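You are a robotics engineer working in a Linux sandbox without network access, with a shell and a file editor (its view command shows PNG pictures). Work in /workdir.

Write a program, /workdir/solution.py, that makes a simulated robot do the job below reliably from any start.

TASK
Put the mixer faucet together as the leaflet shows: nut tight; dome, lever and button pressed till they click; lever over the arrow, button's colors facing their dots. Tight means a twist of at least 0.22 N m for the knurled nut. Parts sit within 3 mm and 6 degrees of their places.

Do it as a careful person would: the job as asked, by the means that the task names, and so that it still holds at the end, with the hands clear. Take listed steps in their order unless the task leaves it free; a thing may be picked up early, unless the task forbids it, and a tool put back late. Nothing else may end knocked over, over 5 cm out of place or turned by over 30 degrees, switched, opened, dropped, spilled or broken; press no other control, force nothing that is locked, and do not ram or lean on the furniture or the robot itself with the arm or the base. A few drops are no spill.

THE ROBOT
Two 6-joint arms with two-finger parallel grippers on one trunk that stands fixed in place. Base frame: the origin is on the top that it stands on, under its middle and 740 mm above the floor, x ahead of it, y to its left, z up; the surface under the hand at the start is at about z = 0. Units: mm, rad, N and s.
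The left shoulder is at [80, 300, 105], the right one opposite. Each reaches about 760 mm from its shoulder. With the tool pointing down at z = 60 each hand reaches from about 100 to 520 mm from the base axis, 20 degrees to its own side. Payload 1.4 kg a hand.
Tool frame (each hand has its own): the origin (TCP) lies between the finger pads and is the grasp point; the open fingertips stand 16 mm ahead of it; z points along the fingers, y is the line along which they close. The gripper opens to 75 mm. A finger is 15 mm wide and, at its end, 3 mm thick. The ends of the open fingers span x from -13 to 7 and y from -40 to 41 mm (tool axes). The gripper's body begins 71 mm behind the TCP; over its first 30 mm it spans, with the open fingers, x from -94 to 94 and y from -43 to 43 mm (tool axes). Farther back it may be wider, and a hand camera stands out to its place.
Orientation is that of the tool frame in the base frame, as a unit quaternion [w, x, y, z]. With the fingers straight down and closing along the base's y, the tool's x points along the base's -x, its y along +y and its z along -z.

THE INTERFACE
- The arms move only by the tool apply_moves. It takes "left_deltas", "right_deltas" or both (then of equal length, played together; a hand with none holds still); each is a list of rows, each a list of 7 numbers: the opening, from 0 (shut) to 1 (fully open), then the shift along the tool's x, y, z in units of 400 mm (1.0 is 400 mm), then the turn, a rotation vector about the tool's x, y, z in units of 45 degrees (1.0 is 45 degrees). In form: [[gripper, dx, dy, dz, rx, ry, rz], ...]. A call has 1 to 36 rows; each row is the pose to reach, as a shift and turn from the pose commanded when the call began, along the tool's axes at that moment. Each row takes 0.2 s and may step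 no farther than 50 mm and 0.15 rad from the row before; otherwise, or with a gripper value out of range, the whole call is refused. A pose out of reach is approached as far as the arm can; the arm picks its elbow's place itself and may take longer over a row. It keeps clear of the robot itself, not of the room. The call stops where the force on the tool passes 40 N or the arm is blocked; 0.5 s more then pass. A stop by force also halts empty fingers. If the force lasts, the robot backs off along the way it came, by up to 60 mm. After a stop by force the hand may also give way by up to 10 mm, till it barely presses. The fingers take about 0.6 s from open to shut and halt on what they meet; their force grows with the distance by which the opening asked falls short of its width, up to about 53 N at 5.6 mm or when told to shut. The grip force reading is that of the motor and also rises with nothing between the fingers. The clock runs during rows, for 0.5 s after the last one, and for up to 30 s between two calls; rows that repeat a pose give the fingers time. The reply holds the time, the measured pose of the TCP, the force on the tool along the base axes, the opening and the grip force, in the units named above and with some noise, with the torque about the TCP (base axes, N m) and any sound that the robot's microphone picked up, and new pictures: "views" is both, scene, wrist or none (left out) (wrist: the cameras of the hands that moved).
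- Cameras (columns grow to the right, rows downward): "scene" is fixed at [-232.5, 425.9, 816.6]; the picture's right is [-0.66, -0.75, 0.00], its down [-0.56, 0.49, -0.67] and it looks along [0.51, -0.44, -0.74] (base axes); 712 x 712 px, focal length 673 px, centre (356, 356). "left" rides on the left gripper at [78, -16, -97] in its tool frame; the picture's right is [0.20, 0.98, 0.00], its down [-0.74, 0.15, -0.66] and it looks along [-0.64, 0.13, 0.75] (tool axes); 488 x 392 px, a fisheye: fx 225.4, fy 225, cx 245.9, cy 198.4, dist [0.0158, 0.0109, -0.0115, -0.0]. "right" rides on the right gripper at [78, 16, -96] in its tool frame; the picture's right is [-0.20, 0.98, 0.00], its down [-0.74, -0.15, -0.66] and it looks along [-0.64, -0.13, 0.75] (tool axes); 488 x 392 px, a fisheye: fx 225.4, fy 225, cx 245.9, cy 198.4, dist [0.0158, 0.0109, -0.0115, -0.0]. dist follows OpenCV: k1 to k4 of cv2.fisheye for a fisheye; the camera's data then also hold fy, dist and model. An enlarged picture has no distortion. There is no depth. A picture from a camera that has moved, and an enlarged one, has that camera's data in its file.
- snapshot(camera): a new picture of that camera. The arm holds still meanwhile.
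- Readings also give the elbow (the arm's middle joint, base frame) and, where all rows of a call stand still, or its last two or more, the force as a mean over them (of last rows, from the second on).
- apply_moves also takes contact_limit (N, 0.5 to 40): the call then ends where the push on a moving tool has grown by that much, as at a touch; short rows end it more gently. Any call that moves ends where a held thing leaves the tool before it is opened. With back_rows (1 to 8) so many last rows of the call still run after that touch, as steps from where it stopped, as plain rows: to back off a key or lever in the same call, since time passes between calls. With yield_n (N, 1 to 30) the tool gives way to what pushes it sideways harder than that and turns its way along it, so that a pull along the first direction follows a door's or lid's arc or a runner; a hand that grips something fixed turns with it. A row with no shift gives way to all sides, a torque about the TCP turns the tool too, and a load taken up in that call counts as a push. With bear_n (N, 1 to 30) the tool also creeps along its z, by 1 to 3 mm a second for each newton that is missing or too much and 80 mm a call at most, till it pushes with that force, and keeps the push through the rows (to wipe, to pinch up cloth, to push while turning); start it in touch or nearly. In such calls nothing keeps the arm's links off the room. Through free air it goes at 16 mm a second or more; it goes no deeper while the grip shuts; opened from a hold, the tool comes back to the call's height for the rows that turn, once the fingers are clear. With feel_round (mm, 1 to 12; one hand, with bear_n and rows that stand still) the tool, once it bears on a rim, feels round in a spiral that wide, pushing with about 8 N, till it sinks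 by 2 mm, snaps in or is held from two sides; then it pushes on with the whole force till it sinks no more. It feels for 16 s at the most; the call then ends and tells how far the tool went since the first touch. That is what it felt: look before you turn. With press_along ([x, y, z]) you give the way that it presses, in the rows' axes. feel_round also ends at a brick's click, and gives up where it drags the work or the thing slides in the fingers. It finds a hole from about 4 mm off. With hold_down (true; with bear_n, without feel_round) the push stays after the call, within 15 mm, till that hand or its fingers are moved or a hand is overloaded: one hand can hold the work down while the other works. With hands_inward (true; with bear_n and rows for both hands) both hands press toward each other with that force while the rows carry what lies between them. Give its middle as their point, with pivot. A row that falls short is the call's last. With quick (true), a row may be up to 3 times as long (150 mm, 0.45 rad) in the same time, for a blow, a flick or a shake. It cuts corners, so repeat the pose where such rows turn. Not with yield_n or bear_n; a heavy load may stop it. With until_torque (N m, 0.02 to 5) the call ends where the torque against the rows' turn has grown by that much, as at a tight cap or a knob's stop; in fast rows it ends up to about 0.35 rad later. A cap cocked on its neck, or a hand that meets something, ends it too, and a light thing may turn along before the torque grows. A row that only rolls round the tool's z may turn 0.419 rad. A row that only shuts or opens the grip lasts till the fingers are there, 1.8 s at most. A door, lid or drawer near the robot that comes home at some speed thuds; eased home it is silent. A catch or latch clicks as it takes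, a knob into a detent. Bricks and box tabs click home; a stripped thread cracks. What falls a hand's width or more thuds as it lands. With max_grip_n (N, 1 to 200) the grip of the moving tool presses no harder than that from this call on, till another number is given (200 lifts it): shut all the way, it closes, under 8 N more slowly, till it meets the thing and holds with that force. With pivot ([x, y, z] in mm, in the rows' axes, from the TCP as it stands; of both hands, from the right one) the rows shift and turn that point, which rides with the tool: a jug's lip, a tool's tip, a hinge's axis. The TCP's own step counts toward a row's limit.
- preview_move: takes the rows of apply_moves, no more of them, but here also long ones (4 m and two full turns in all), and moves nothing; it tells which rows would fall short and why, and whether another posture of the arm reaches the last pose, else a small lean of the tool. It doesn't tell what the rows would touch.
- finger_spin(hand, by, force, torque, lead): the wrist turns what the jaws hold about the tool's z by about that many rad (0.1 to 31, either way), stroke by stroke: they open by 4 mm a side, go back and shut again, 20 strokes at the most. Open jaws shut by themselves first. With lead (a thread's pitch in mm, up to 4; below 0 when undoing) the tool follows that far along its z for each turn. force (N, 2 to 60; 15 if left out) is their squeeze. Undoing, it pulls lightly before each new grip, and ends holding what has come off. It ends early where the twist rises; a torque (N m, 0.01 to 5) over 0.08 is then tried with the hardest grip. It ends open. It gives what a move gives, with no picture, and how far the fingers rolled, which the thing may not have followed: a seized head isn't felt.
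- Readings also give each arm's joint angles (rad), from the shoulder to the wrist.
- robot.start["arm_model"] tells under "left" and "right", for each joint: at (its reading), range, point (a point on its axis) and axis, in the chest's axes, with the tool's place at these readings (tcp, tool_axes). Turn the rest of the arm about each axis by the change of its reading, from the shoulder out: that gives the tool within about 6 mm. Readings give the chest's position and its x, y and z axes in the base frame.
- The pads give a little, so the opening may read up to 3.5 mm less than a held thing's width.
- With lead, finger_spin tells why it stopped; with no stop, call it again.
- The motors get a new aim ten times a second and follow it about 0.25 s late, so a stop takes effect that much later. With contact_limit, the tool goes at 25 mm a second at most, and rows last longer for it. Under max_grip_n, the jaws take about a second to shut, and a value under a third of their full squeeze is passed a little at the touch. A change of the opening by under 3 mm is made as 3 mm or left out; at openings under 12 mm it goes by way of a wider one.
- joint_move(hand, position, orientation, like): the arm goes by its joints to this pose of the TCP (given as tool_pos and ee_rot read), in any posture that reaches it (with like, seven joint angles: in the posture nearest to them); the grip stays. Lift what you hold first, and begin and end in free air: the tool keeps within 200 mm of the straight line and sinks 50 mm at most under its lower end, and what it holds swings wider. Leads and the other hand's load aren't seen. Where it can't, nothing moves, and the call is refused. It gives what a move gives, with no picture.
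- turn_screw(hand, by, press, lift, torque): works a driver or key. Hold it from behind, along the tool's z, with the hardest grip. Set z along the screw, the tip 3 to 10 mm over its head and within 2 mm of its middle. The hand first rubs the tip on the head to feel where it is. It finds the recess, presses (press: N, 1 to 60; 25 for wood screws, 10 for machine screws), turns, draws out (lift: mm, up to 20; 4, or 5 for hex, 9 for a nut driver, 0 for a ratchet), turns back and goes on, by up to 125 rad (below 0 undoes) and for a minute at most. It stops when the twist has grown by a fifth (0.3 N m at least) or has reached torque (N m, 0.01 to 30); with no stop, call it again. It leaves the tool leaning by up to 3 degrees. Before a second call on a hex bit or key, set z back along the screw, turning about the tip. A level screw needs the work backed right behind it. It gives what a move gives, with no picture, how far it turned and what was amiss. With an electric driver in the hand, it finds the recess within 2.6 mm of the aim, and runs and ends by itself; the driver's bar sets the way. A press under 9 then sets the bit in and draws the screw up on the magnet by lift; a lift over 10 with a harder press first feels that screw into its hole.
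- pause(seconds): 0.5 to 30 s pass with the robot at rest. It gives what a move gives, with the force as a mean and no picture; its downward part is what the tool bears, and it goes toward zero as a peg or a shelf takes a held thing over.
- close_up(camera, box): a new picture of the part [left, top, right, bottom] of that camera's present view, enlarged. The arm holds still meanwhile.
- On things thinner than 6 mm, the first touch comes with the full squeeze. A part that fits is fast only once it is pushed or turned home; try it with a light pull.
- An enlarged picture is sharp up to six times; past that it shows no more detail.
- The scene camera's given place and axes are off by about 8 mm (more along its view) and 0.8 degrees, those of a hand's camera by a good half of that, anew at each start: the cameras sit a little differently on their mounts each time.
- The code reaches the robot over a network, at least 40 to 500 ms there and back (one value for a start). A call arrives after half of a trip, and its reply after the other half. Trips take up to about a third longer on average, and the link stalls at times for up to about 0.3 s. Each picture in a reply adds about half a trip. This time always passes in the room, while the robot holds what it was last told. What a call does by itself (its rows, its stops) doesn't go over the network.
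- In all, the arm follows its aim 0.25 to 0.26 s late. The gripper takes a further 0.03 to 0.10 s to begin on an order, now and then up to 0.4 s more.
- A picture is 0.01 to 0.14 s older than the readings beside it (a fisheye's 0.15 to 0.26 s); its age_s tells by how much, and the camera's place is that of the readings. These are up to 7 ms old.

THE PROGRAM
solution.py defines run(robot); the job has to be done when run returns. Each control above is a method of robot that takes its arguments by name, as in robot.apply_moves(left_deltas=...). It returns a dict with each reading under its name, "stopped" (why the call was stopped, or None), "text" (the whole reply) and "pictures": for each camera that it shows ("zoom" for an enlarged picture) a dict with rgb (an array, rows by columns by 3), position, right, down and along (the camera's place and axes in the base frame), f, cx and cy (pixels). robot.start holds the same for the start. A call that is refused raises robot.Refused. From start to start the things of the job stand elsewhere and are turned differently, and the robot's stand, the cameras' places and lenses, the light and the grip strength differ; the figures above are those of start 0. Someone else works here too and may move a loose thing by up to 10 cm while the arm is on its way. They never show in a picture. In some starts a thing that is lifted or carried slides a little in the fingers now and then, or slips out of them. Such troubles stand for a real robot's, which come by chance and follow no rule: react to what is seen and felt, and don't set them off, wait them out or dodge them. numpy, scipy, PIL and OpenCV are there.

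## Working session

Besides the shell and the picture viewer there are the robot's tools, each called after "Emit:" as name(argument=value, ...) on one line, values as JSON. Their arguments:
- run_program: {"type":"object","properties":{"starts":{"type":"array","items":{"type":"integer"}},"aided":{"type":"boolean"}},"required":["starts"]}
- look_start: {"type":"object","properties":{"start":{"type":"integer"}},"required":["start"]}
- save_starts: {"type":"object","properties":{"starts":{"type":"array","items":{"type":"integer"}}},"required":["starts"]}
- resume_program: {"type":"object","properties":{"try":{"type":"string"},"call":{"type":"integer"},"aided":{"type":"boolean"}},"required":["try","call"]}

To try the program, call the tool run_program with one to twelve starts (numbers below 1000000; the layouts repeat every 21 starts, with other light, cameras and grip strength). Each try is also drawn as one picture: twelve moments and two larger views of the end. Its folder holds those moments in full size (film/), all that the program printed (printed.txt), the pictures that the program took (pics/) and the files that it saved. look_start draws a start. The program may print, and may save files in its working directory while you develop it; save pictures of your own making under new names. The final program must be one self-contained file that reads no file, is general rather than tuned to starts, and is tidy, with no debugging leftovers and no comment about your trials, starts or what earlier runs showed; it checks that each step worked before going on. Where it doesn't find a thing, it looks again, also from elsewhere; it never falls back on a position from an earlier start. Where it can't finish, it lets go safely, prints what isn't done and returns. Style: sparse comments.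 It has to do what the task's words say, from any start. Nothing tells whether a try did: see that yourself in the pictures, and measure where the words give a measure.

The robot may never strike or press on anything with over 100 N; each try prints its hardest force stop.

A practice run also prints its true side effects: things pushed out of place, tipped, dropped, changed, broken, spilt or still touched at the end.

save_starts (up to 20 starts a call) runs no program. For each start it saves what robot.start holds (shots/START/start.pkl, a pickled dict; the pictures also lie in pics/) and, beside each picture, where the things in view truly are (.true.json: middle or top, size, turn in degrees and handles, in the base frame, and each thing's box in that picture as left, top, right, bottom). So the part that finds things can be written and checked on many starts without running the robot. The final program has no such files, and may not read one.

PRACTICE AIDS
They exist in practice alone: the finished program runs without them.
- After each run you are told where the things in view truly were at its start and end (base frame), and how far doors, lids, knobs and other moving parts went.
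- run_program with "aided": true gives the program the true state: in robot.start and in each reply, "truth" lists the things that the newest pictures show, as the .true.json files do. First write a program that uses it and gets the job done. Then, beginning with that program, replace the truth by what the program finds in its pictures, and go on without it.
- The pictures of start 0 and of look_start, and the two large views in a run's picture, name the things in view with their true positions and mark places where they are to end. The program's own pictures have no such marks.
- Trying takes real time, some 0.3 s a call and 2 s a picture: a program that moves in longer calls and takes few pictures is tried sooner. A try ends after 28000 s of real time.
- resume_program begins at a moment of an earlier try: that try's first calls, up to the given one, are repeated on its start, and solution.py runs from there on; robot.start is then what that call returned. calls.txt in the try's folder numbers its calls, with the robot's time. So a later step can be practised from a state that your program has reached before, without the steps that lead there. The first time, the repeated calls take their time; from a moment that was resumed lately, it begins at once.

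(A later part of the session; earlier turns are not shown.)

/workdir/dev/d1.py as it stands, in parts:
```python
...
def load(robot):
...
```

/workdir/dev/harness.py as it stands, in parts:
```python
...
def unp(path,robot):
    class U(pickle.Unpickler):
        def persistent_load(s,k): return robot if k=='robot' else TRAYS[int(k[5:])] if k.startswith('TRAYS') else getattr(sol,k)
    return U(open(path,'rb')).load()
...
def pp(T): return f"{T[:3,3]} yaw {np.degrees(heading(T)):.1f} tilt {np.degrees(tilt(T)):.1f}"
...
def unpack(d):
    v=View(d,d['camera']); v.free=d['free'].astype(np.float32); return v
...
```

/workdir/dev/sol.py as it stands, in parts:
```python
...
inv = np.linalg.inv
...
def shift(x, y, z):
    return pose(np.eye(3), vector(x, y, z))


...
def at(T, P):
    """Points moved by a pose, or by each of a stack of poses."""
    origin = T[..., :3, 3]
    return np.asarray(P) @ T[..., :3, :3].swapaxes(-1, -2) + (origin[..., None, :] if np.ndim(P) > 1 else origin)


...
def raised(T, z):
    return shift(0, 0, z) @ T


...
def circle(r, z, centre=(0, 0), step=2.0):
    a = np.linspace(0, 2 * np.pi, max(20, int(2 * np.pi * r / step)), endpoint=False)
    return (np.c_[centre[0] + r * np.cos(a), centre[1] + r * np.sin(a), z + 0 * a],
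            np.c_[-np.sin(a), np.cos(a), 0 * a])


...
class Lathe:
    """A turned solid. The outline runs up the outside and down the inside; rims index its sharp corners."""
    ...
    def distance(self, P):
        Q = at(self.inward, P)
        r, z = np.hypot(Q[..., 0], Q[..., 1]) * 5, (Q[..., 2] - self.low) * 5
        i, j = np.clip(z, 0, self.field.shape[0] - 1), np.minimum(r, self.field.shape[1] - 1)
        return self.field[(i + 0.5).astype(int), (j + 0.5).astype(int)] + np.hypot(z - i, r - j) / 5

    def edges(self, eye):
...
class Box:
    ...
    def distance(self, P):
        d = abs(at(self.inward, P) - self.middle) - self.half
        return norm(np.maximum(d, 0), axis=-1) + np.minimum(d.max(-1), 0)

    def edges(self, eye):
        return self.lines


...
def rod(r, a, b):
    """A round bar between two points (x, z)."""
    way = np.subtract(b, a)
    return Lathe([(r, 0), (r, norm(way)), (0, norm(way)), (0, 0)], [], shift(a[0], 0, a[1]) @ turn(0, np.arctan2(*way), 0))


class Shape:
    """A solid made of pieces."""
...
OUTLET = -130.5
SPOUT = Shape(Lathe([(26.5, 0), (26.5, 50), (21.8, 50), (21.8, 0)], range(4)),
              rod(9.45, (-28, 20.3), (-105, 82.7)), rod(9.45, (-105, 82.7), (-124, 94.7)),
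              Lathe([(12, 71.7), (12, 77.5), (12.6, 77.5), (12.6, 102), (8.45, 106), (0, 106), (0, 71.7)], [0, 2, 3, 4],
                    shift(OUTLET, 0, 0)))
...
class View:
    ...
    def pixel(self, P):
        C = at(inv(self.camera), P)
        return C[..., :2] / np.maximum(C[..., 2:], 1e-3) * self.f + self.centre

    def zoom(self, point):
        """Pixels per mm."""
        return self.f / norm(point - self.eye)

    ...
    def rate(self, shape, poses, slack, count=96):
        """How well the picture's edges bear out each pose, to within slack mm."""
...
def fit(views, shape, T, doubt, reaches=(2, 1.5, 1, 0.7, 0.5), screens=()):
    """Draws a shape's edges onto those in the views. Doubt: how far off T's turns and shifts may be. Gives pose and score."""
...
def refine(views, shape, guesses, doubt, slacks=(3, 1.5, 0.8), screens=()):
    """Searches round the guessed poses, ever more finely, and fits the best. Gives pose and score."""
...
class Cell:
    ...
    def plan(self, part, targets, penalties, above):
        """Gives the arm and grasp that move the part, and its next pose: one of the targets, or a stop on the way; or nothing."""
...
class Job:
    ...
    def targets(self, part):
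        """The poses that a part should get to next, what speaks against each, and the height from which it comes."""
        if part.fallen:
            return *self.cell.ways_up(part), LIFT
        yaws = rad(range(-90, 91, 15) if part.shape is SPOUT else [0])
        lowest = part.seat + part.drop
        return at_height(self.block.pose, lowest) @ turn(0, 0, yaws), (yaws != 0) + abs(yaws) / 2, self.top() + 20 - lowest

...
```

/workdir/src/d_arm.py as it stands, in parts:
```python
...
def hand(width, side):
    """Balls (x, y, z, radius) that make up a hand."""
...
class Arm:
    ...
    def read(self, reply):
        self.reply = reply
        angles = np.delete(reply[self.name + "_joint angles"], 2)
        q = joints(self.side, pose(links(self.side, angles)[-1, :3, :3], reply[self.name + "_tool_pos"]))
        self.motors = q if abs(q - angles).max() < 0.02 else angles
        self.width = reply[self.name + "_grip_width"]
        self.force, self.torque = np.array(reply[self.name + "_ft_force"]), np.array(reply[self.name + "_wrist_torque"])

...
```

View /tmp/m.jpg

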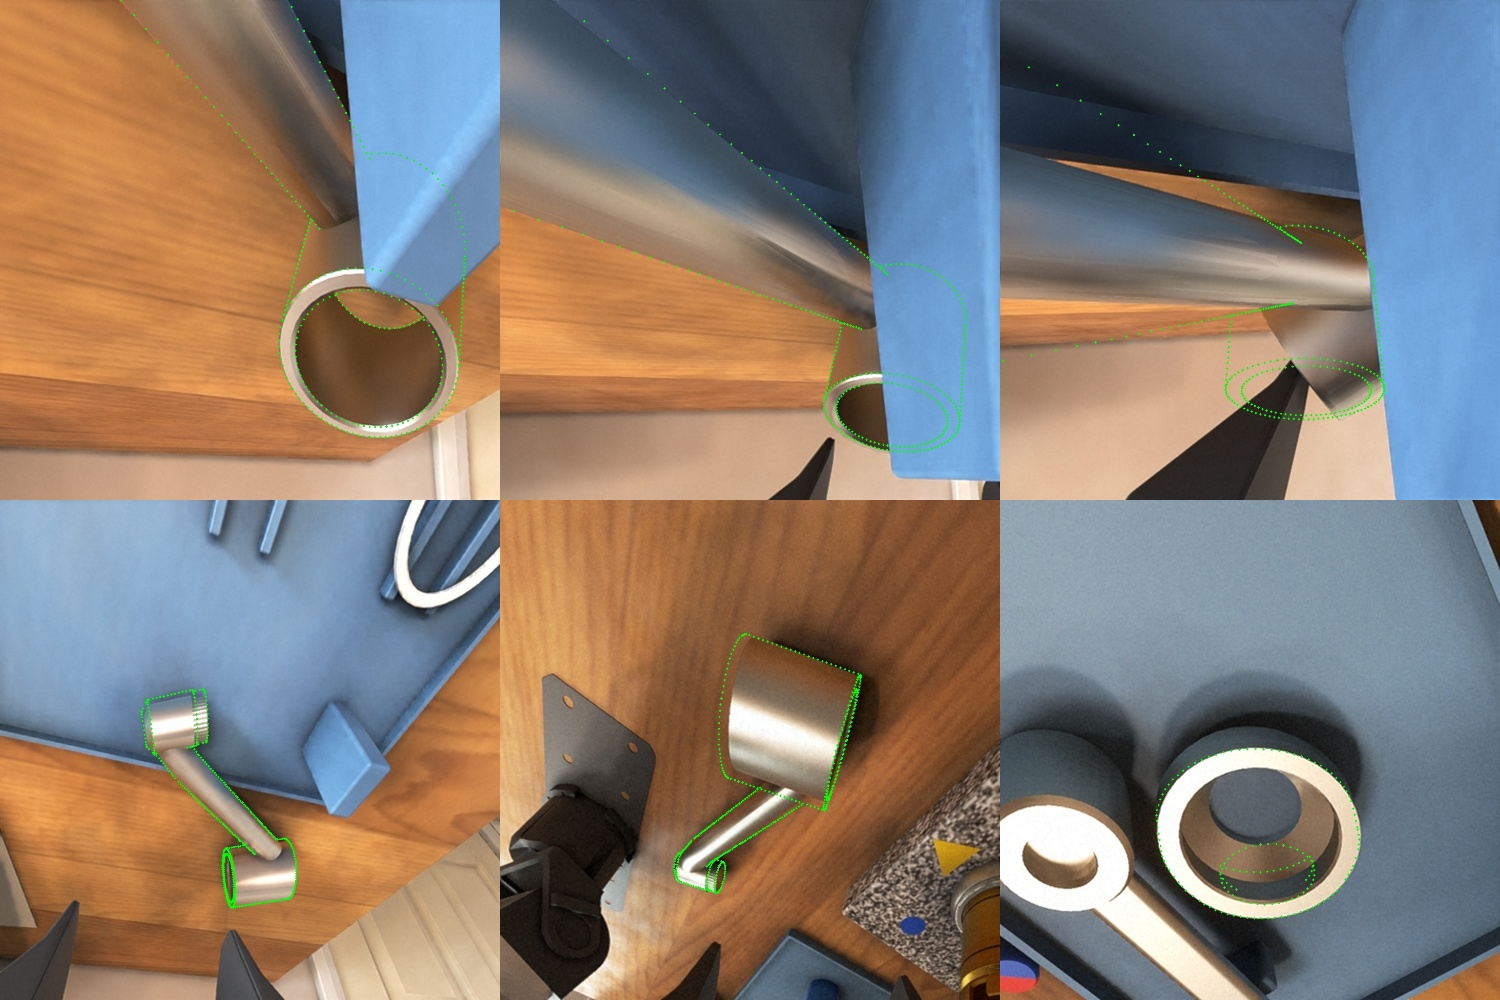

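```bash
cd /workdir/dev; cat >> harness.py <<'EOF'
class Dry:
    Refused=KeyError
    def preview_move(s,**k): return {'text':''}
def ck(run,t):
    return unp(f'/workdir/runs/{run}/ck_{t}.pkl',Dry())[1]
EOF
cat > k4.py <<'EOF'
from harness import *
job=ck('044_start70','603.2'); part=job.parts[2]; print(pp(part.pose))
arm,g,goal=job.cell.plan(part,*job.targets(part)); print(job.cell.cost,pp(goal),at(g,[0,0,16]),np.degrees(np.arcsin(-g[2,0])))
V=[pickle.load(open(f'/workdir/runs/044_start70/v_{i:03}.pkl','rb')) for i in (25,26,27)]
b=hand(part.opening,arm.side)
for d in V:
    tool=d[2]['camera']@inv(arm.mount); T=V[1][3]
    gap=part.shape.distance(at(inv(T)@tool,b[:,:3]),60+0*b[:,3])-b[:,3]; i=np.argsort(gap)[:3]
    print(pp(d[3]),'| tool',tool[:3,3],tool[:3,2],tool[:3,1],'cam',d[2]['camera'][:3,3]); print('   ',gap[i],b[i].round().tolist(), 'cam',gap[-4:])
    tr=job.cell.trays[0]; gap=tr.shape.distance(at(inv(tr.pose)@tool,b[:,:3]),60+0*b[:,3])-b[:,3]; print('    tray',gap.min(),b[gap.argmin()])
for h in (70,35,20,12,0):
    tool=raised(V[1][3]@g,h); gap=part.shape.distance(at(inv(V[1][3])@tool,b[:,:3]),60+0*b[:,3])-b[:,3]; print(h,gap.min(),b[gap.argmin()],gap[-4:])
print(at(T,[OUTLET,0,90]))
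EOF
python3 k4.py; grep -n -A3 "^spout" ../runs/036_start{6,7}/log.txt | grep -v "pre #" | cut -c1-150
```

```text
[131.57 417.07  13.74] yaw 49.9 tilt 30.4
4.69986741676351 [ 0. -0. 48.] yaw -0.0 tilt 0.0 [ 2.42 -1.4  29.91] 29.000000000000004
[132.87 419.51  13.18] yaw 49.5 tilt 29.7 | tool [114.77 396.46 126.31] [ 0.7   0.46 -0.54] [-0.38  0.89  0.26] cam [  7.21 336.36 112.4 ]
    [49.5  50.09 52.9 ] [[6.0, -34.0, 16.0, 0.0], [6.0, -36.0, 16.0, 0.0], [2.0, -34.0, 16.0, 0.0]] cam [85.35 74.23 63.1  57.81]
    tray 38.31042832217121 [  84.  -16. -104.   22.]
[135.62 421.06  11.97] yaw 47.7 tilt 29.4 | tool [113.8  402.54  82.43] [ 0.69  0.47 -0.55] [-0.39  0.88  0.26] cam [  7.04 340.85  69.26]
    [ 8.    8.08 10.13] [[6.0, -34.0, 16.0, 0.0], [6.0, -36.0, 16.0, 0.0], [2.0, -34.0, 16.0, 0.0]] cam [85.71 68.64 54.5  29.45]
    tray 22.445774595972793 [  84.  -16. -104.   22.]
[156.84 388.42  13.77] yaw 25.3 tilt 27.2 | tool [120.88 404.23  61.62] [ 0.69  0.46 -0.56] [-0.37  0.89  0.28] cam [ 12.69 344.63  50.73]
    [2.8 3.  3.2] [[6.0, -34.0, 5.0, 0.0], [6.0, -34.0, 11.0, 0.0], [1.0, -34.0, 5.0, 0.0]] cam [66.45 51.33 39.06 19.04]
    tray 13.659610360878712 [  54.    -10.29 -108.     12.  ]
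70 38.26362565052686 [  6.5 -33.5  16.    0. ] [76.51 65.84 55.18 56.16]
35 7.199999809265137 [  6.5 -33.5  16.    0. ] [87.39 71.08 57.39 32.14]
20 1.600000023841858 [  6.5 -33.5  11.    0. ] [72.93 57.6  45.22 24.43]
12 3.799999952316284 [  6.5 -33.5  16.    0. ] [65.44 50.63 39.24 19.62]
0 7.199999809265137 [ 2.33 33.5  16.    0.  ] [54.37 40.61 31.28 17.13]
[ 32.62 301.44  26.58]
../runs/036_start6/log.txt:80:spout left 10.3 spare 15 h 44.0 [-95.   135.    16.67] yaw -166.3 tilt 39.0 lean 80.0
--
../runs/036_start6/log.txt:88:spout left 8.6 spare 15 h 44.0 [-95.  135.   25.9] yaw 109.7 tilt 79.7 lean 72.0
../runs/036_start6/log.txt-89-   weigh 0.73 0.72 [-0.01  0.01  0.03] [-0.04 -0.01  0.03]
../runs/036_start6/log.txt-90-  hand #31 spout: [-92.13 138.25  98.5 ] yaw 111.2 tilt 80.8 score 0.73
../runs/036_start6/log.txt-91-   moved in hand [-0.74  0.05  0.83] [-0.06  0.09  0.02]
--
../runs/036_start6/log.txt:93:spout left 8.4 spare 15 h 44.0 [-95.   135.    16.65] yaw -166.3 tilt 39.0 lean 80.0
--
../runs/036_start6/log.txt:104:spout right 4.3 spare 15 h 17.0 [-0. -0. 48.] yaw -60.0 tilt 0.0 lean 29.0
--
../runs/036_start6/log.txt:112:spout right 3.7 spare 15 h 15.0 [-0.  0. 48.] yaw -60.0 tilt 0.0 lean 29.0
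../runs/036_start6/log.txt-113-   weigh 0.75 0.75 [ 0.08 -0.07  0.04] [ 0.01 -0.02 -7.32]
../runs/036_start6/log.txt-114-  hand #44 spout: [ -0.22  -2.83 133.83] yaw -58.5 tilt 2.5 score 0.75
../runs/036_start6/log.txt-115-   moved in hand [-1.27  1.29 -0.16] [0.02 0.02 1.05]
--
../runs/036_start7/log.txt:74:spout left 4.8 spare 15 h 30.0 [-0.  0. 48.] yaw 0.0 tilt 0.0 lean 29.0
```

```bash
cd /workdir/dev; cat > w24.py <<'EOF'
from harness import *
out=[]
for f in sys.argv[1:]:
    d=pickle.load(open('/workdir/runs/'+f+'.pkl','rb')); v=unpack(d[2]); T=d[3]
    T,s=refine([v],SPOUT,T,[.03]*3+[2]*3); print(f,round(s,2),round(v.rate(SPOUT,T[None],1.2)[0],2),round(d[4],2),pp(T),v.zoom(T[:3,3]).round(1))
    col=[]
    for c,r in (([0,0,25],48),([-122,0,88],32)):
        c=at(T,c); r=r*v.zoom(c); c=v.pixel(c); z=400/(2*r)
        M=np.array([[z,0,200-z*c[0]],[0,z,200-z*c[1]]]); im=cv2.warpAffine(v.rgb,M,(400,400),flags=cv2.INTER_CUBIC)
        for u in v.pixel(at(T,SPOUT.edges(at(inv(T),v.eye))[0])): cv2.circle(im,tuple(np.round(M@[*u,1]).astype(int).tolist()),1,(0,255,0),-1)
        col.append(im)
    out.append(np.vstack(col))
cv2.imwrite('/tmp/m.jpg',np.hstack(out)[...,::-1])
EOF
grep -h "find #.* spout" ../runs/044_start69/log.txt | head -3; python3 w24.py 044_start70/v_028 044_start69/v_049 044_start69/v_047 044_start69/v_057
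```

```text
  find #2 spout: [ 70.29 328.46  48.03] yaw -88.2 tilt 81.8 score 0.49
  find #3 spout: [ 94.39 578.3   31.15] yaw 73.5 tilt 85.1 score 0.36
  find #4 spout: [137.59 409.64  31.52] yaw -130.0 tilt 81.6 score 0.33
044_start70/v_028 0.69 0.57 0.58 [145.8  404.77  27.65] yaw 21.2 tilt 89.2 0.9
044_start69/v_049 0.59 0.55 0.52 [-132.33    9.1    34.47] yaw 111.6 tilt 94.8 1.7
044_start69/v_047 0.73 0.55 0.72 [-104.6   150.04   76.77] yaw -159.7 tilt 52.1 5.6
044_start69/v_057 0.62 0.5 0.57 [-129.83    5.85   32.18] yaw 111.5 tilt 89.5 1.6
```

View /tmp/m.jpg

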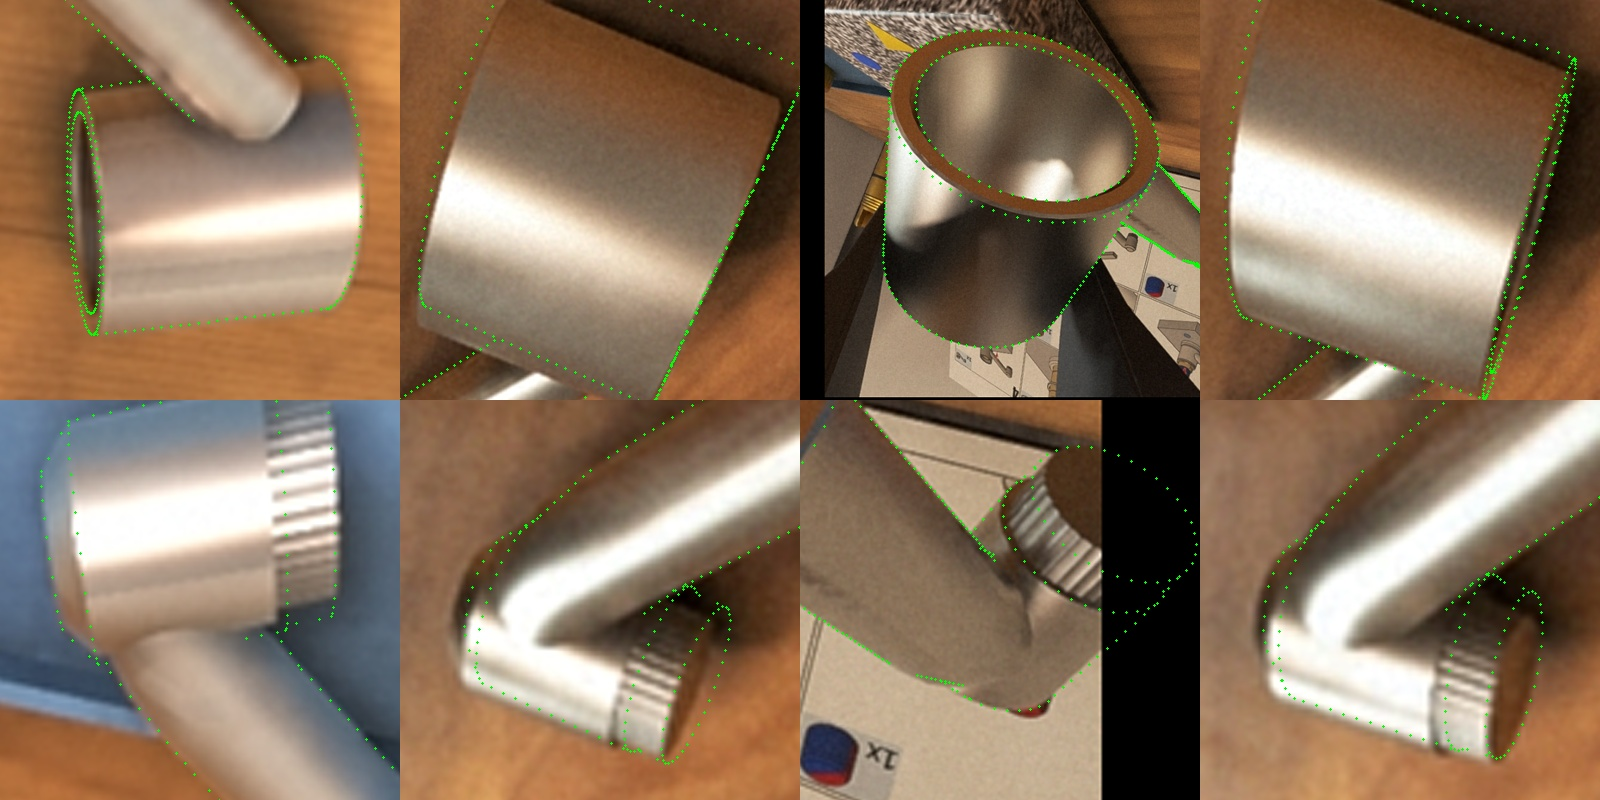

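```bash
cd /workdir/dev; cat > w25.py <<'EOF'
from harness import *
N='R Ri H r za x1 z1 zb x0 ra z0 zs rb z2 rc z3'.split()
x=np.array([26.5,21.8,50,9.45,20.3,-105,82.7,94.7,-130.5,11,71.7,79.5,12.6,102,8.45,106])
def mk(x):
    R,Ri,H,r,za,x1,z1,zb,x0,ra,z0,zs,rb,z2,rc,z3=x
    return Shape(Lathe([(R, 0), (R, H), (Ri, H), (Ri, 0)], range(4)),rod(r,(-28,za),(x1,z1)),rod(r,(x1,z1),(-124,zb)),
       Lathe([(ra,z0),(ra,zs),(rb,zs),(rb,z2),(rc,z3),(0,z3),(0,z0)],[0,2,3,4],shift(x0,0,0)))
V=[]
for f in sorted(glob.glob('/workdir/runs/04[34]*/v_*.pkl')):
    d=pickle.load(open(f,'rb'))
    if d[1]=='spout' and d[0] in('find','seat') and d[4]>.6: V.append([unpack(d[2]),d[3],d[0]])
V=[v for v in V if v[2]=='find']+[v for v in V if v[2]=='seat'][::3]; print(len(V))
def ev(S,keep=False):
    r=[fit([v],S,T,[.03]*3+[2]*3,(1.2,.7,.5)) for v,T,_ in V]
    if keep:
        for v,(T,s) in zip(V,r): v[1]=T
    return np.mean([s for T,s in r])
print(ev(SPOUT)); t=time.time(); best=ev(mk(x),1)
for step in (1,.6,.6,.3):
    for i in range(len(x)):
        if N[i] in('H',): continue
        h=step*(.3 if N[i] in('R','Ri','r','rb') else 4 if N[i]=='x1' else 1)
        for sg in (1,-1):
            won=False
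            while True:
                y=x.copy(); y[i]+=sg*h
                if N[i]=='x1': y[i+1]-=sg*h*.75
                s=ev(mk(y))
                if s<best+.0005: break
                x,best,won=y,s,True
            if won: break
    best=ev(mk(x),1); print(round(best,3),dict(zip(N,x.round(2).tolist())),round(time.time()-t),flush=True)
EOF
timeout 570 python3 w25.py
```

```text
37
0.7044764128531721
0.723 {'R': 26.2, 'Ri': 22.1, 'H': 50.0, 'r': 9.45, 'za': 20.3, 'x1': -109.0, 'z1': 85.7, 'zb': 94.7, 'x0': -130.5, 'ra': 12.0, 'z0': 70.7, 'zs': 77.5, 'rb': 12.3, 'z2': 102.0, 'rc': 8.45, 'z3': 106.0} 12
0.739 {'R': 26.38, 'Ri': 22.1, 'H': 50.0, 'r': 9.45, 'za': 20.3, 'x1': -111.4, 'z1': 87.5, 'zb': 94.7, 'x0': -131.1, 'ra': 11.4, 'z0': 70.7, 'zs': 78.1, 'rb': 12.48, 'z2': 102.0, 'rc': 8.45, 'z3': 106.0} 22
0.742 {'R': 26.38, 'Ri': 22.1, 'H': 50.0, 'r': 9.45, 'za': 20.3, 'x1': -113.8, 'z1': 89.3, 'zb': 93.5, 'x0': -131.1, 'ra': 11.4, 'z0': 70.7, 'zs': 78.1, 'rb': 12.48, 'z2': 102.0, 'rc': 8.45, 'z3': 106.0} 33
0.744 {'R': 26.38, 'Ri': 22.19, 'H': 50.0, 'r': 9.45, 'za': 20.3, 'x1': -113.8, 'z1': 89.3, 'zb': 93.5, 'x0': -131.1, 'ra': 11.4, 'z0': 70.7, 'zs': 78.1, 'rb': 12.39, 'z2': 102.0, 'rc': 8.45, 'z3': 106.0} 41
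```

```bash
cd /workdir/dev; python3 - <<'EOF'
s=open('w25.py').read()
s=s[:s.index('print(ev(SPOUT))')]
s=s.replace("N='R Ri H r za x1 z1 zb x0 ra z0 zs rb z2 rc z3'","N='R Ri H r za zb x0 ra z0 zs rb z2 rc z3'").replace("R,Ri,H,r,za,x1,z1,zb,","R,Ri,H,r,za,zb,").replace("rod(r,(-28,za),(x1,z1)),rod(r,(x1,z1),(-124,zb))","rod(r,(-28,za),(-121,zb))")
s=s.replace("x=np.array([26.5,21.8,50,9.45,20.3,-105,82.7,94.7,-130.5,11,71.7,79.5,12.6,102,8.45,106])","x=np.array([26.38,22.15,50,9.45,20.3,95.1,-131.1,11,70.7,78.5,12.4,102,8.45,106])")
s=s.replace("d[4]>.6:","d[4]>.56:")
s+='''
sig=np.array([.12,.15,.4,.12,.4,.5,.4,.4,.5,.5,.15,.7,.6,.5]); rng=np.random.default_rng(int(sys.argv[1])); t=time.time(); ev(mk(x),1)
while time.time()-t<400:
    E=rng.normal(size=(24,len(x))); g=np.array([ev(mk(x+e*sig))-ev(mk(x-e*sig)) for e in E])
    d=(g@E)/24/.006; x=x+sig*np.clip(d,-1,1)*(1 if time.time()-t<250 else .4); b=ev(mk(x),1)
print(round(b,3),dict(zip(N,x.round(2).tolist())))
'''
open('w26.py','w').write(s)
EOF
export OMP_NUM_THREADS=1; python3 w26.py 1 & python3 w26.py 2; wait
```

```text
43
0.745 {'R': 26.27, 'Ri': 22.02, 'H': 49.57, 'r': 9.33, 'za': 20.32, 'zb': 94.99, 'x0': -130.79, 'ra': 10.77, 'z0': 70.11, 'zs': 78.03, 'rb': 12.25, 'z2': 101.78, 'rc': 8.17, 'z3': 105.95}
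43
0.75 {'R': 26.47, 'Ri': 22.22, 'H': 49.91, 'r': 9.43, 'za': 20.12, 'zb': 93.97, 'x0': -132.28, 'ra': 10.83, 'z0': 70.04, 'zs': 77.9, 'rb': 12.36, 'z2': 101.99, 'rc': 8.32, 'z3': 106.1}
```

```bash
cd /workdir; wc -l src/*.py; cat src/a_geometry.py src/b_shapes.py
```

```text
  275 src/a_geometry.py
  117 src/b_shapes.py
  345 src/c_vision.py
  273 src/d_arm.py
  261 src/e_cell.py
  552 src/f_job.py
 1823 total
"""Assembles the mixer faucet. Units: mm, rad, N. Poses are 4x4 matrices."""
import contextlib
import itertools
import re

import cv2
import numpy as np
from scipy.optimize import least_squares
from scipy.spatial.transform import Rotation

rad = np.radians
norm = np.linalg.norm
inv = np.linalg.inv
UP = np.array([0.0, 0.0, 1.0])


class Trouble(Exception):
    """A step did not work."""


class NoView(Trouble):
    """No camera can be brought to see a place."""


class Missing(Exception):
    """A part is nowhere to be found."""


# ---------------------------------------------------------------- geometry

def pose(R, p):
    T = np.zeros(np.broadcast_shapes(np.shape(R)[:-2], np.shape(p)[:-1]) + (4, 4))
    T[..., :3, :3], T[..., :3, 3], T[..., 3, 3] = R, p, 1
    return T


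def vector(*parts):
    return np.stack(np.broadcast_arrays(*parts), -1).astype(float)


def shift(x, y, z):
    return pose(np.eye(3), vector(x, y, z))


def turn(x, y, z):
    v = vector(x, y, z)
    return pose(Rotation.from_rotvec(v.reshape(-1, 3)).as_matrix().reshape(v.shape + (3,)), 0)


def twist(x):
    return shift(*x[3:6]) @ turn(*x[:3])


def at(T, P):
    """Points moved by a pose, or by each of a stack of poses."""
    origin = T[..., :3, 3]
    return np.asarray(P) @ T[..., :3, :3].swapaxes(-1, -2) + (origin[..., None, :] if np.ndim(P) > 1 else origin)


def rotvec(T):
    return Rotation.from_matrix(T[..., :3, :3].reshape(-1, 3, 3)).as_rotvec().reshape(T.shape[:-2] + (3,))


def unit(v):
    return np.asarray(v, float) / np.maximum(norm(v, axis=-1, keepdims=True), 1e-12)


def wrap(a):
    return (a + np.pi) % (2 * np.pi) - np.pi


def heading(T):
    return np.arctan2(T[..., 1, 0], T[..., 0, 0])


def tilt(T):
    return np.arccos(np.clip(T[..., 2, 2], -1, 1))


def about(point, T):
    return shift(*point) @ T @ shift(*-np.asarray(point))


def level(T):
    return shift(T[0, 3], T[1, 3], 0) @ turn(0, 0, heading(T))


def raised(T, z):
    return shift(0, 0, z) @ T


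def at_height(T, z):
    return raised(T, z - T[2, 3])


def between(A, B, step=30.0, angle=0.1):
    """Poses along the straight way from A to B, without A."""
    D = inv(A) @ B
    v = rotvec(D)
    n = int(max(norm(D[:3, 3]) / step, norm(v) / angle)) + 1
    return A @ twist(np.outer(np.r_[v, D[:3, 3]], np.arange(1, n + 1) / n))


def leaning(azimuth, lean):
    """Tool axes with level jaws, the fingers leaning from straight down toward the azimuth."""
    return turn(0, 0, azimuth) @ turn(0, np.pi - lean, 0)


def fingertips(azimuth, lean, ahead, height):
    """Leaning tool poses with the fingertips' lowest corner at this height and this far ahead of the z axis."""
    return turn(0, 0, azimuth) @ shift(ahead, 0, height) @ leaning(0, lean) @ shift(-6 * np.sign(lean), 0, -16)


def circle(r, z, centre=(0, 0), step=2.0):
    a = np.linspace(0, 2 * np.pi, max(20, int(2 * np.pi * r / step)), endpoint=False)
    return (np.c_[centre[0] + r * np.cos(a), centre[1] + r * np.sin(a), z + 0 * a],
            np.c_[-np.sin(a), np.cos(a), 0 * a])


def segment(a, b, step=2.0):
    a, b = np.array(a, float), np.array(b, float)
    n = max(1, int(norm(b - a) / step))
    return a + (b - a) * ((np.arange(n) + 0.5) / n)[:, None], np.tile(unit(b - a), (n, 1))


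def join(curves):
    curves = [(np.zeros((0, 3)), np.zeros((0, 3)))] + list(curves)
    return np.vstack([c[0] for c in curves]), np.vstack([c[1] for c in curves])


class Lathe:
    """A turned solid. The outline runs up the outside and down the inside; rims index its sharp corners."""

    def __init__(self, outline, rims=(), frame=np.eye(4), step=2.0):
        self.outline, self.rims, self.frame, self.step = np.array(outline, float), rims, frame, step
        self.inward = inv(frame)
        self.circles = [circle(r, z, step=step) for r, z in self.outline]
        self.low = self.outline[:, 1].min() - 10
        width, height = ((self.outline.max(0) - [0, self.low] + 10) * 5).astype(int)
        solid = np.zeros((height, width), np.uint8)
        cv2.fillPoly(solid, [np.round((self.outline - [0, self.low]) * 5).astype(np.int32)], 1)
        inner = np.maximum(cv2.distanceTransform(solid, cv2.DIST_L2, 5) - 1, 0)
        self.field = (cv2.distanceTransform(1 - solid, cv2.DIST_L2, 5) - inner) / 5

    def distance(self, P):
        Q = at(self.inward, P)
        r, z = np.hypot(Q[..., 0], Q[..., 1]) * 5, (Q[..., 2] - self.low) * 5
        i, j = np.clip(z, 0, self.field.shape[0] - 1), np.minimum(r, self.field.shape[1] - 1)
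        return self.field[(i + 0.5).astype(int), (j + 0.5).astype(int)] + np.hypot(z - i, r - j) / 5

    def edges(self, eye):
        e = at(self.inward, eye)
        sides = np.roll(self.outline, -1, 0) - self.outline
        curves = []
        for i, ((r, z), (dr, dz), (P, t)) in enumerate(zip(self.outline, sides, self.circles)):
            if r > 0 and self.rims:
                out = P[:, :2] @ e[:2] / r - r
                before, after = (side[1] * out > side[0] * (e[2] - z) for side in (sides[i - 1], sides[i]))
                convex = sides[i - 1, 0] * dz > sides[i - 1, 1] * dr
                keep = before | after if i in self.rims else (before != after) & convex
                curves.append((P[keep], t[keep]))
            c = (r + (e[2] - z) * dr / dz) / max(np.hypot(e[0], e[1]), 1e-6) if dz > 0.5 else 1
            if abs(c) < 1:
                for a in np.arctan2(e[1], e[0]) + np.arccos(c) * np.array([1, -1]):
                    u = np.array([np.cos(a), np.sin(a)])
                    curves.append(segment([*(r * u), z], [*((r + dr) * u), z + dz], self.step))
        P, t = join(curves)
        return at(self.frame, P), t @ self.frame[:3, :3].T


class Box:
    def __init__(self, low, high, frame=np.eye(4), step=2.0):
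        self.middle, self.half = np.add(high, low) / 2, np.subtract(high, low) / 2
        self.inward = inv(frame)
        corners = [np.where([i & 1, i & 2, i & 4], high, low) for i in range(8)]
        P, t = join(segment(corners[i], corners[i | b], step) for i in range(8) for b in (1, 2, 4) if not i & b)
        self.lines = at(frame, P), t @ frame[:3, :3].T

    def distance(self, P):
        d = abs(at(self.inward, P) - self.middle) - self.half
        return norm(np.maximum(d, 0), axis=-1) + np.minimum(d.max(-1), 0)

    def edges(self, eye):
        return self.lines


class Bar(Box):
    """A box with rounded edges."""

    def __init__(self, low, high, rounding):
        super().__init__(np.add(low, rounding), np.subtract(high, rounding))
        self.rounding = rounding

    def distance(self, P):
        return super().distance(P) - self.rounding

    def edges(self, eye):
        P, t = (np.tile(part, (2, 1)) for part in self.lines)
        P = P + unit(np.cross(t, eye - P)) * np.repeat([1, -1], len(P) // 2)[:, None] * self.rounding
        outer = self.distance(P) > -0.01
        return P[outer], t[outer]


class Lines:
    """Edges with no solid behind them."""

    def __init__(self, *curves):
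        self.lines = join(curves)

    def distance(self, P):
        return np.full(P.shape[:-1], 1e3)

    def edges(self, eye):
        return self.lines


def rod(r, a, b):
    """A round bar between two points (x, z)."""
    way = np.subtract(b, a)
    return Lathe([(r, 0), (r, norm(way)), (0, norm(way)), (0, 0)], [], shift(a[0], 0, a[1]) @ turn(0, np.arctan2(*way), 0))


class Shape:
    """A solid made of pieces."""

    def __init__(self, *pieces):
        self.pieces, self.sketches = pieces, {}
        points = np.vstack([p.edges(eye)[0] for p in pieces for eye in np.r_[np.eye(3), -np.eye(3)] * 400])
        self.skin = points[np.unique(points // 7, axis=0, return_index=True)[1]]
        self.middle, self.half = (points.max(0) + points.min(0)) / 2, np.ptp(points, axis=0) / 2
        points = self.middle + self.half * np.random.default_rng(0).uniform(-1, 1, (3000, 3))
        self.flesh = points[self.distance(points, 1) < -0.7][:32]

    def distance(self, P, reach):
        """Signed distances; exact only within reach."""
        x, y, z = np.moveaxis(abs(P - self.middle) - self.half, -1, 0)
        d = np.maximum(np.maximum(x, y), z)
        near = d < reach
        if near.any():
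            P = P[near]
            d[near] = np.min([piece.distance(P) for piece in self.pieces], axis=0)
        return d

    def gap(self, T, points, radii):
        """The least distance from each set of balls to the shape in pose T, up to 30 mm."""
        inward, radii = inv(T), np.broadcast_to(radii, points.shape[-2])
        probes = points[..., ::6, :]
        near = ((abs(at(inward, probes) - self.middle) - self.half).max(-1) < 130).any(-1)
        gaps = np.full(near.shape, 30.0)
        if near.any():
            inward = np.broadcast_to(inward, near.shape + (4, 4))[near]
            gaps[near] = (self.distance(at(inward, points[near]), radii + 30) - radii).min(-1).clip(None, 30)
        return gaps

    def hides(self, P, eye):
        rays = P[:, None] + unit(eye - P)[:, None] * np.cumsum(np.linspace(0.4, 8, 48))[:, None]
        return self.distance(rays, 1).min(1) < -0.25

    def edges(self, eye):
        P, t = join(piece.edges(eye) for piece in self.pieces)
        seen = ~self.hides(P, eye)
        return P[seen], t[seen]

    def sketch(self, eyes, count):
        """For each eye, a few edge points and their directions."""
        ways = unit(eyes - self.middle)
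        cells = np.round(np.arctan2(ways[:, 1], ways[:, 0]) / rad(15)) % 24 + 24 * np.round(np.arccos(ways[:, 2]) / rad(12))
        cells, index = np.unique(cells, return_inverse=True)
        for cell in set(cells) - set(self.sketches):
            way = (turn(0, 0, rad(15) * (cell % 24)) @ turn(0, rad(12) * (cell // 24), 0))[:3, 2]
            edges = np.array(self.edges(self.middle + 250 * way), np.float32)
            self.sketches[cell] = edges[:, (np.arange(96) * 0.618034 % 1 * edges.shape[1]).astype(int)]
        return np.stack([self.sketches[cell][:, :count] for cell in cells], 1)[:, index]


# ---------------------------------------------------------------- the things
# The world frame is the block's: its origin lies on the table under the faucet, and the arrow points along -x.
# A part's origin is at its foot, and its lug, handle or tube points along -x.

SLAB, FLOOR = 33.0, 4.0
MARKS = np.array([[-20, 55, SLAB], [-20, -55, SLAB], [-45, 0, SLAB]])
ARROW = np.array([[-37, 12.9, SLAB], [-37, -12.9, SLAB], [-61, 0, SLAB]])
SLAB_CORNERS = np.array([[x, y, SLAB] for x in (-65, 65) for y in (-85, 85)])
BLOCK = Shape(Box([-65, -85, 0], [65, 85, SLAB], step=8),
              Lathe([(21.15, SLAB), (21.15, 108), (20, 119.5), (18.6, 121), (17.5, 118), (17.5, 85), (0, 85), (0, SLAB)], [0, 3]),
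              Lines(*(circle(8.9, SLAB, mark, 1.5) for mark in MARKS[:2]), *(segment(ARROW[i - 1], ARROW[i], 1.5) for i in range(3))))

FOOT = Shape(Lathe([(29, 0), (29, 6), (26.5, 10), (21.8, 10), (21.8, 0)], [0, 2, 3, 4]))
GLIDE = Shape(Lathe([(26.05, 0), (26.05, 2.5), (21.85, 2.5), (21.85, 0)], range(4)))
OUTLET = -130.5
SPOUT = Shape(Lathe([(26.5, 0), (26.5, 50), (21.8, 50), (21.8, 0)], range(4)),
              rod(9.45, (-28, 20.3), (-105, 82.7)), rod(9.45, (-105, 82.7), (-124, 94.7)),
              Lathe([(12, 71.7), (12, 77.5), (12.6, 77.5), (12.6, 102), (8.45, 106), (0, 106), (0, 71.7)], [0, 2, 3, 4],
                    shift(OUTLET, 0, 0)))
CARTRIDGE = Shape(Lathe([(17.45, 0), (17.45, 36.3), (11, 36.3), (11, 52.8), (9.5, 54.5), (0, 54.5), (0, 0)], range(4)),
                  Box([-4.4, -4.4, 54], [4.4, 4.4, 75.1]), Box([-21, -3.75, 27.6], [-17, 3.75, 35.3], step=0.8))
NUT = Shape(Lathe([(26.6, 0), (26.6, 20), (20.1, 20), (20.1, 26.9), (11.8, 26.9), (11.8, 15), (20, 15), (20, 0)], range(5)))
DOME = Shape(Lathe([(27, 0), (27, 8.5), (25.5, 12), (23.4, 15), (20, 17), (12.7, 18), (12.7, 15), (20.9, 6), (20.9, 0)], [0, 5, 8]))
SOCKET = np.array([[4.6, 4.6, 0.3], [-4.6, 4.6, 0.3], [-4.6, -4.6, 0.3], [4.6, -4.6, 0.3]])
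LEVER = Shape(Lathe([(16, 0.3), (17, 1.3), (17, 28.4), (15.5, 30.5), (8.4, 30.5), (8.4, 23), (0, 23), (0, 0.3)], range(6)),
              Bar([-92, -7.85, 19.45], [-13, 7.85, 27.3], 2.5), Lines(*(segment(SOCKET[i - 1], SOCKET[i], 1) for i in range(4))))
BUTTON = Shape(Lathe([(7.55, 0), (7.55, 11), (6.6, 12.45), (0, 12.45), (0, 0)], [0, 2], step=1))

RIM = [Box([-85, -135, 0], [-81, 135, 10], step=6), Box([81, -135, 0], [85, 135, 10], step=6),
       Box([-85, -135, 0], [85, -131, 10], step=6), Box([-85, 131, 0], [85, 135, 10], step=6)]
RING_RESTS = [Box([-70, y - 2, FLOOR], [-14, y + 2, 13]) for y in (-12, 12, 76, 100)] + [Box([27, 80.5, FLOOR], [57, 93.5, 74])]
LEVER_REST = [Box([-53, -94.5, FLOOR], [-31, -86.5, 23])]
TRAYS = [Shape(*RIM, *RING_RESTS), Shape(*RIM, *LEVER_REST)]

LEAFLET_ZONE = Shape(Box([0, -340, -40], [150, 340, 310], shift(105, 0, 0) @ turn(0, rad(27), 0), step=30))
WALL = -555.0
TABLE = np.array([[-260, -550], [170, 550]])
MAST = Shape(Lathe([(60, 0), (60, 70), (40, 120), (40, 600), (0, 600), (0, 0)], [0, 3], step=30))
PLINTH = Shape(Lathe([(38, 0), (38, 50), (50, 60), (50, 100), (0, 100), (0, 0)], [0, 3], step=30),
               Box([-36, -100, 0], [36, 100, 20], step=30))
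UPPER_ARM = Shape(Box([-38, -45, -35], [38, 45, 300], step=30))
FOREARM = Shape(Box([-45, -45, -40], [290, 45, 105], step=30))
HAND = Shape(Box([-100, -65, -260], [105, 65, 16], step=30))

# Colours as log(R / B) and log(G / sqrt(R B)), then how far each may stray.
PALE, BRASS, BLUE = (0.27, 0.02, 0.33, 0.2), (1.7, 0.35, 0.6, 0.3), (-1.1, -0.02, 0.42, 0.2)
RED, SLATE = (1.0, -0.5, 0.8, 0.36), (-0.45, 0.04, 0.33, 0.2)

FALLEN = rad(55)
SPARES = (15, 7)  # how much wider than a part the fingers open: as a rule, and in tight places


class Thing:
    def __init__(self, name, shape, place=None):
        self.name, self.shape, self.pose = name, shape, place

    def points(self):
        return at(self.pose, self.shape.skin)

    def middle(self):
        return at(self.pose, self.shape.middle)

    def hides(self, P, eye):
        inward = inv(self.pose)
        return self.shape.hides(at(inward, P), at(inward, eye))


class Part(Thing):
    """Its foot meets the faucet at the height entry and ends at seat; the fingers let go of it higher by drop.

    Grips are heights of the fingertips over the foot, each with what speaks against it. Waists are where it is pinched when fallen.
    Rests are its rolls and pitches at rest, in degrees, the proper one first.
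    A picture has to bear the part out with the score clear. A part that snaps on is pressed with the fingers span apart.
    """

    def __init__(self, name, shape, width, grips, entry, seat, clear, drop=0, keyed=False, span=None,
                 rests=((0, 0),), waists=(), colour=PALE):
        super().__init__(name, shape)
        self.width, self.grips, self.grip_x, self.entry, self.seat, self.drop = width, grips, 0, entry, seat, drop
        self.clear, self.keyed, self.span, self.waists, self.colour = clear, keyed, span, waists, colour
        self.rests = [turn(rad(roll), 0, 0) @ turn(0, rad(pitch), 0) for roll, pitch in rests]
        self.snaps = span is not None
        self.last_seen, self.loose = None, self.snaps or shape is NUT
        self.opening, self.failed_grasps, self.leeway = width + SPARES[0], [], rad(3 if shape is BUTTON else 2)

    @property
    def fallen(self):
        return self.pose is not None and tilt(self.pose) > FALLEN

    def core(self, T):
        """Points of the part in this pose, near where it is gripped."""
        return at(T, self.shape.skin[abs(self.shape.skin[:, 0] - self.grip_x) < 85])

    def resting(self, x, y, yaw, floor, attitude):
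        """Poses in which the part's lowest point lies on a floor."""
        return shift(x, y, floor - at(attitude, self.shape.skin)[..., 2].min(-1)) @ turn(0, 0, yaw) @ attitude

    def lose(self):
        if self.pose is not None:
            self.last_seen, self.pose = self.pose, None


def kit():
    sideways = (85, 0), (-85, 0)
    any_side = (0, 0), (90, 0), (-90, 0), (0, 90), (0, -90)
    return [Part("foot ring", FOOT, 57, {0: 0}, 121, 33, 0.72, drop=12),
            Part("lower glide ring", GLIDE, 51, {-4: 0, -2.5: 0.3, -0.5: 1.5}, 121, 44.5, 0.74, drop=12),
            Part("spout", SPOUT, 52, {14: 0, 27: 0.6, 36: 1.2}, 121, 48, 0.6, keyed=True, rests=((0, -30), (0, 0), *sideways), waists=(25, 43)),
            Part("upper glide ring", GLIDE, 51, {-4: 0, -2.5: 0.3, -0.5: 1.5}, 121, 99, 0.74, drop=8),
            Part("cartridge", CARTRIDGE, 22, {41: 0}, 121, 85, 0.7, keyed=True, rests=any_side, waists=(45, 49), colour=BLUE),
            Part("nut", NUT, 53, {4: 0, 10: 0.6}, 124, 103.5, 0.65, drop=6, rests=((0, 0), (90, 0), (180, 0)), waists=(8, 14), colour=BRASS),
            Part("dome", DOME, 53, {2: 0, 6: 9}, 131, 124.5, 0.63, span=29),
            Part("lever", LEVER, 34, {7: 0}, 160, 143.5, 0.68, keyed=True, span=20, rests=((0, -15), (0, 0), *sideways, (177, 0)),
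                 waists=(7, 12)),
            Part("button", BUTTON, 15, {8: 0}, 174, 167.5, 0.68, keyed=True, span=0, rests=any_side, waists=(5, 7.5), colour=RED)]
```

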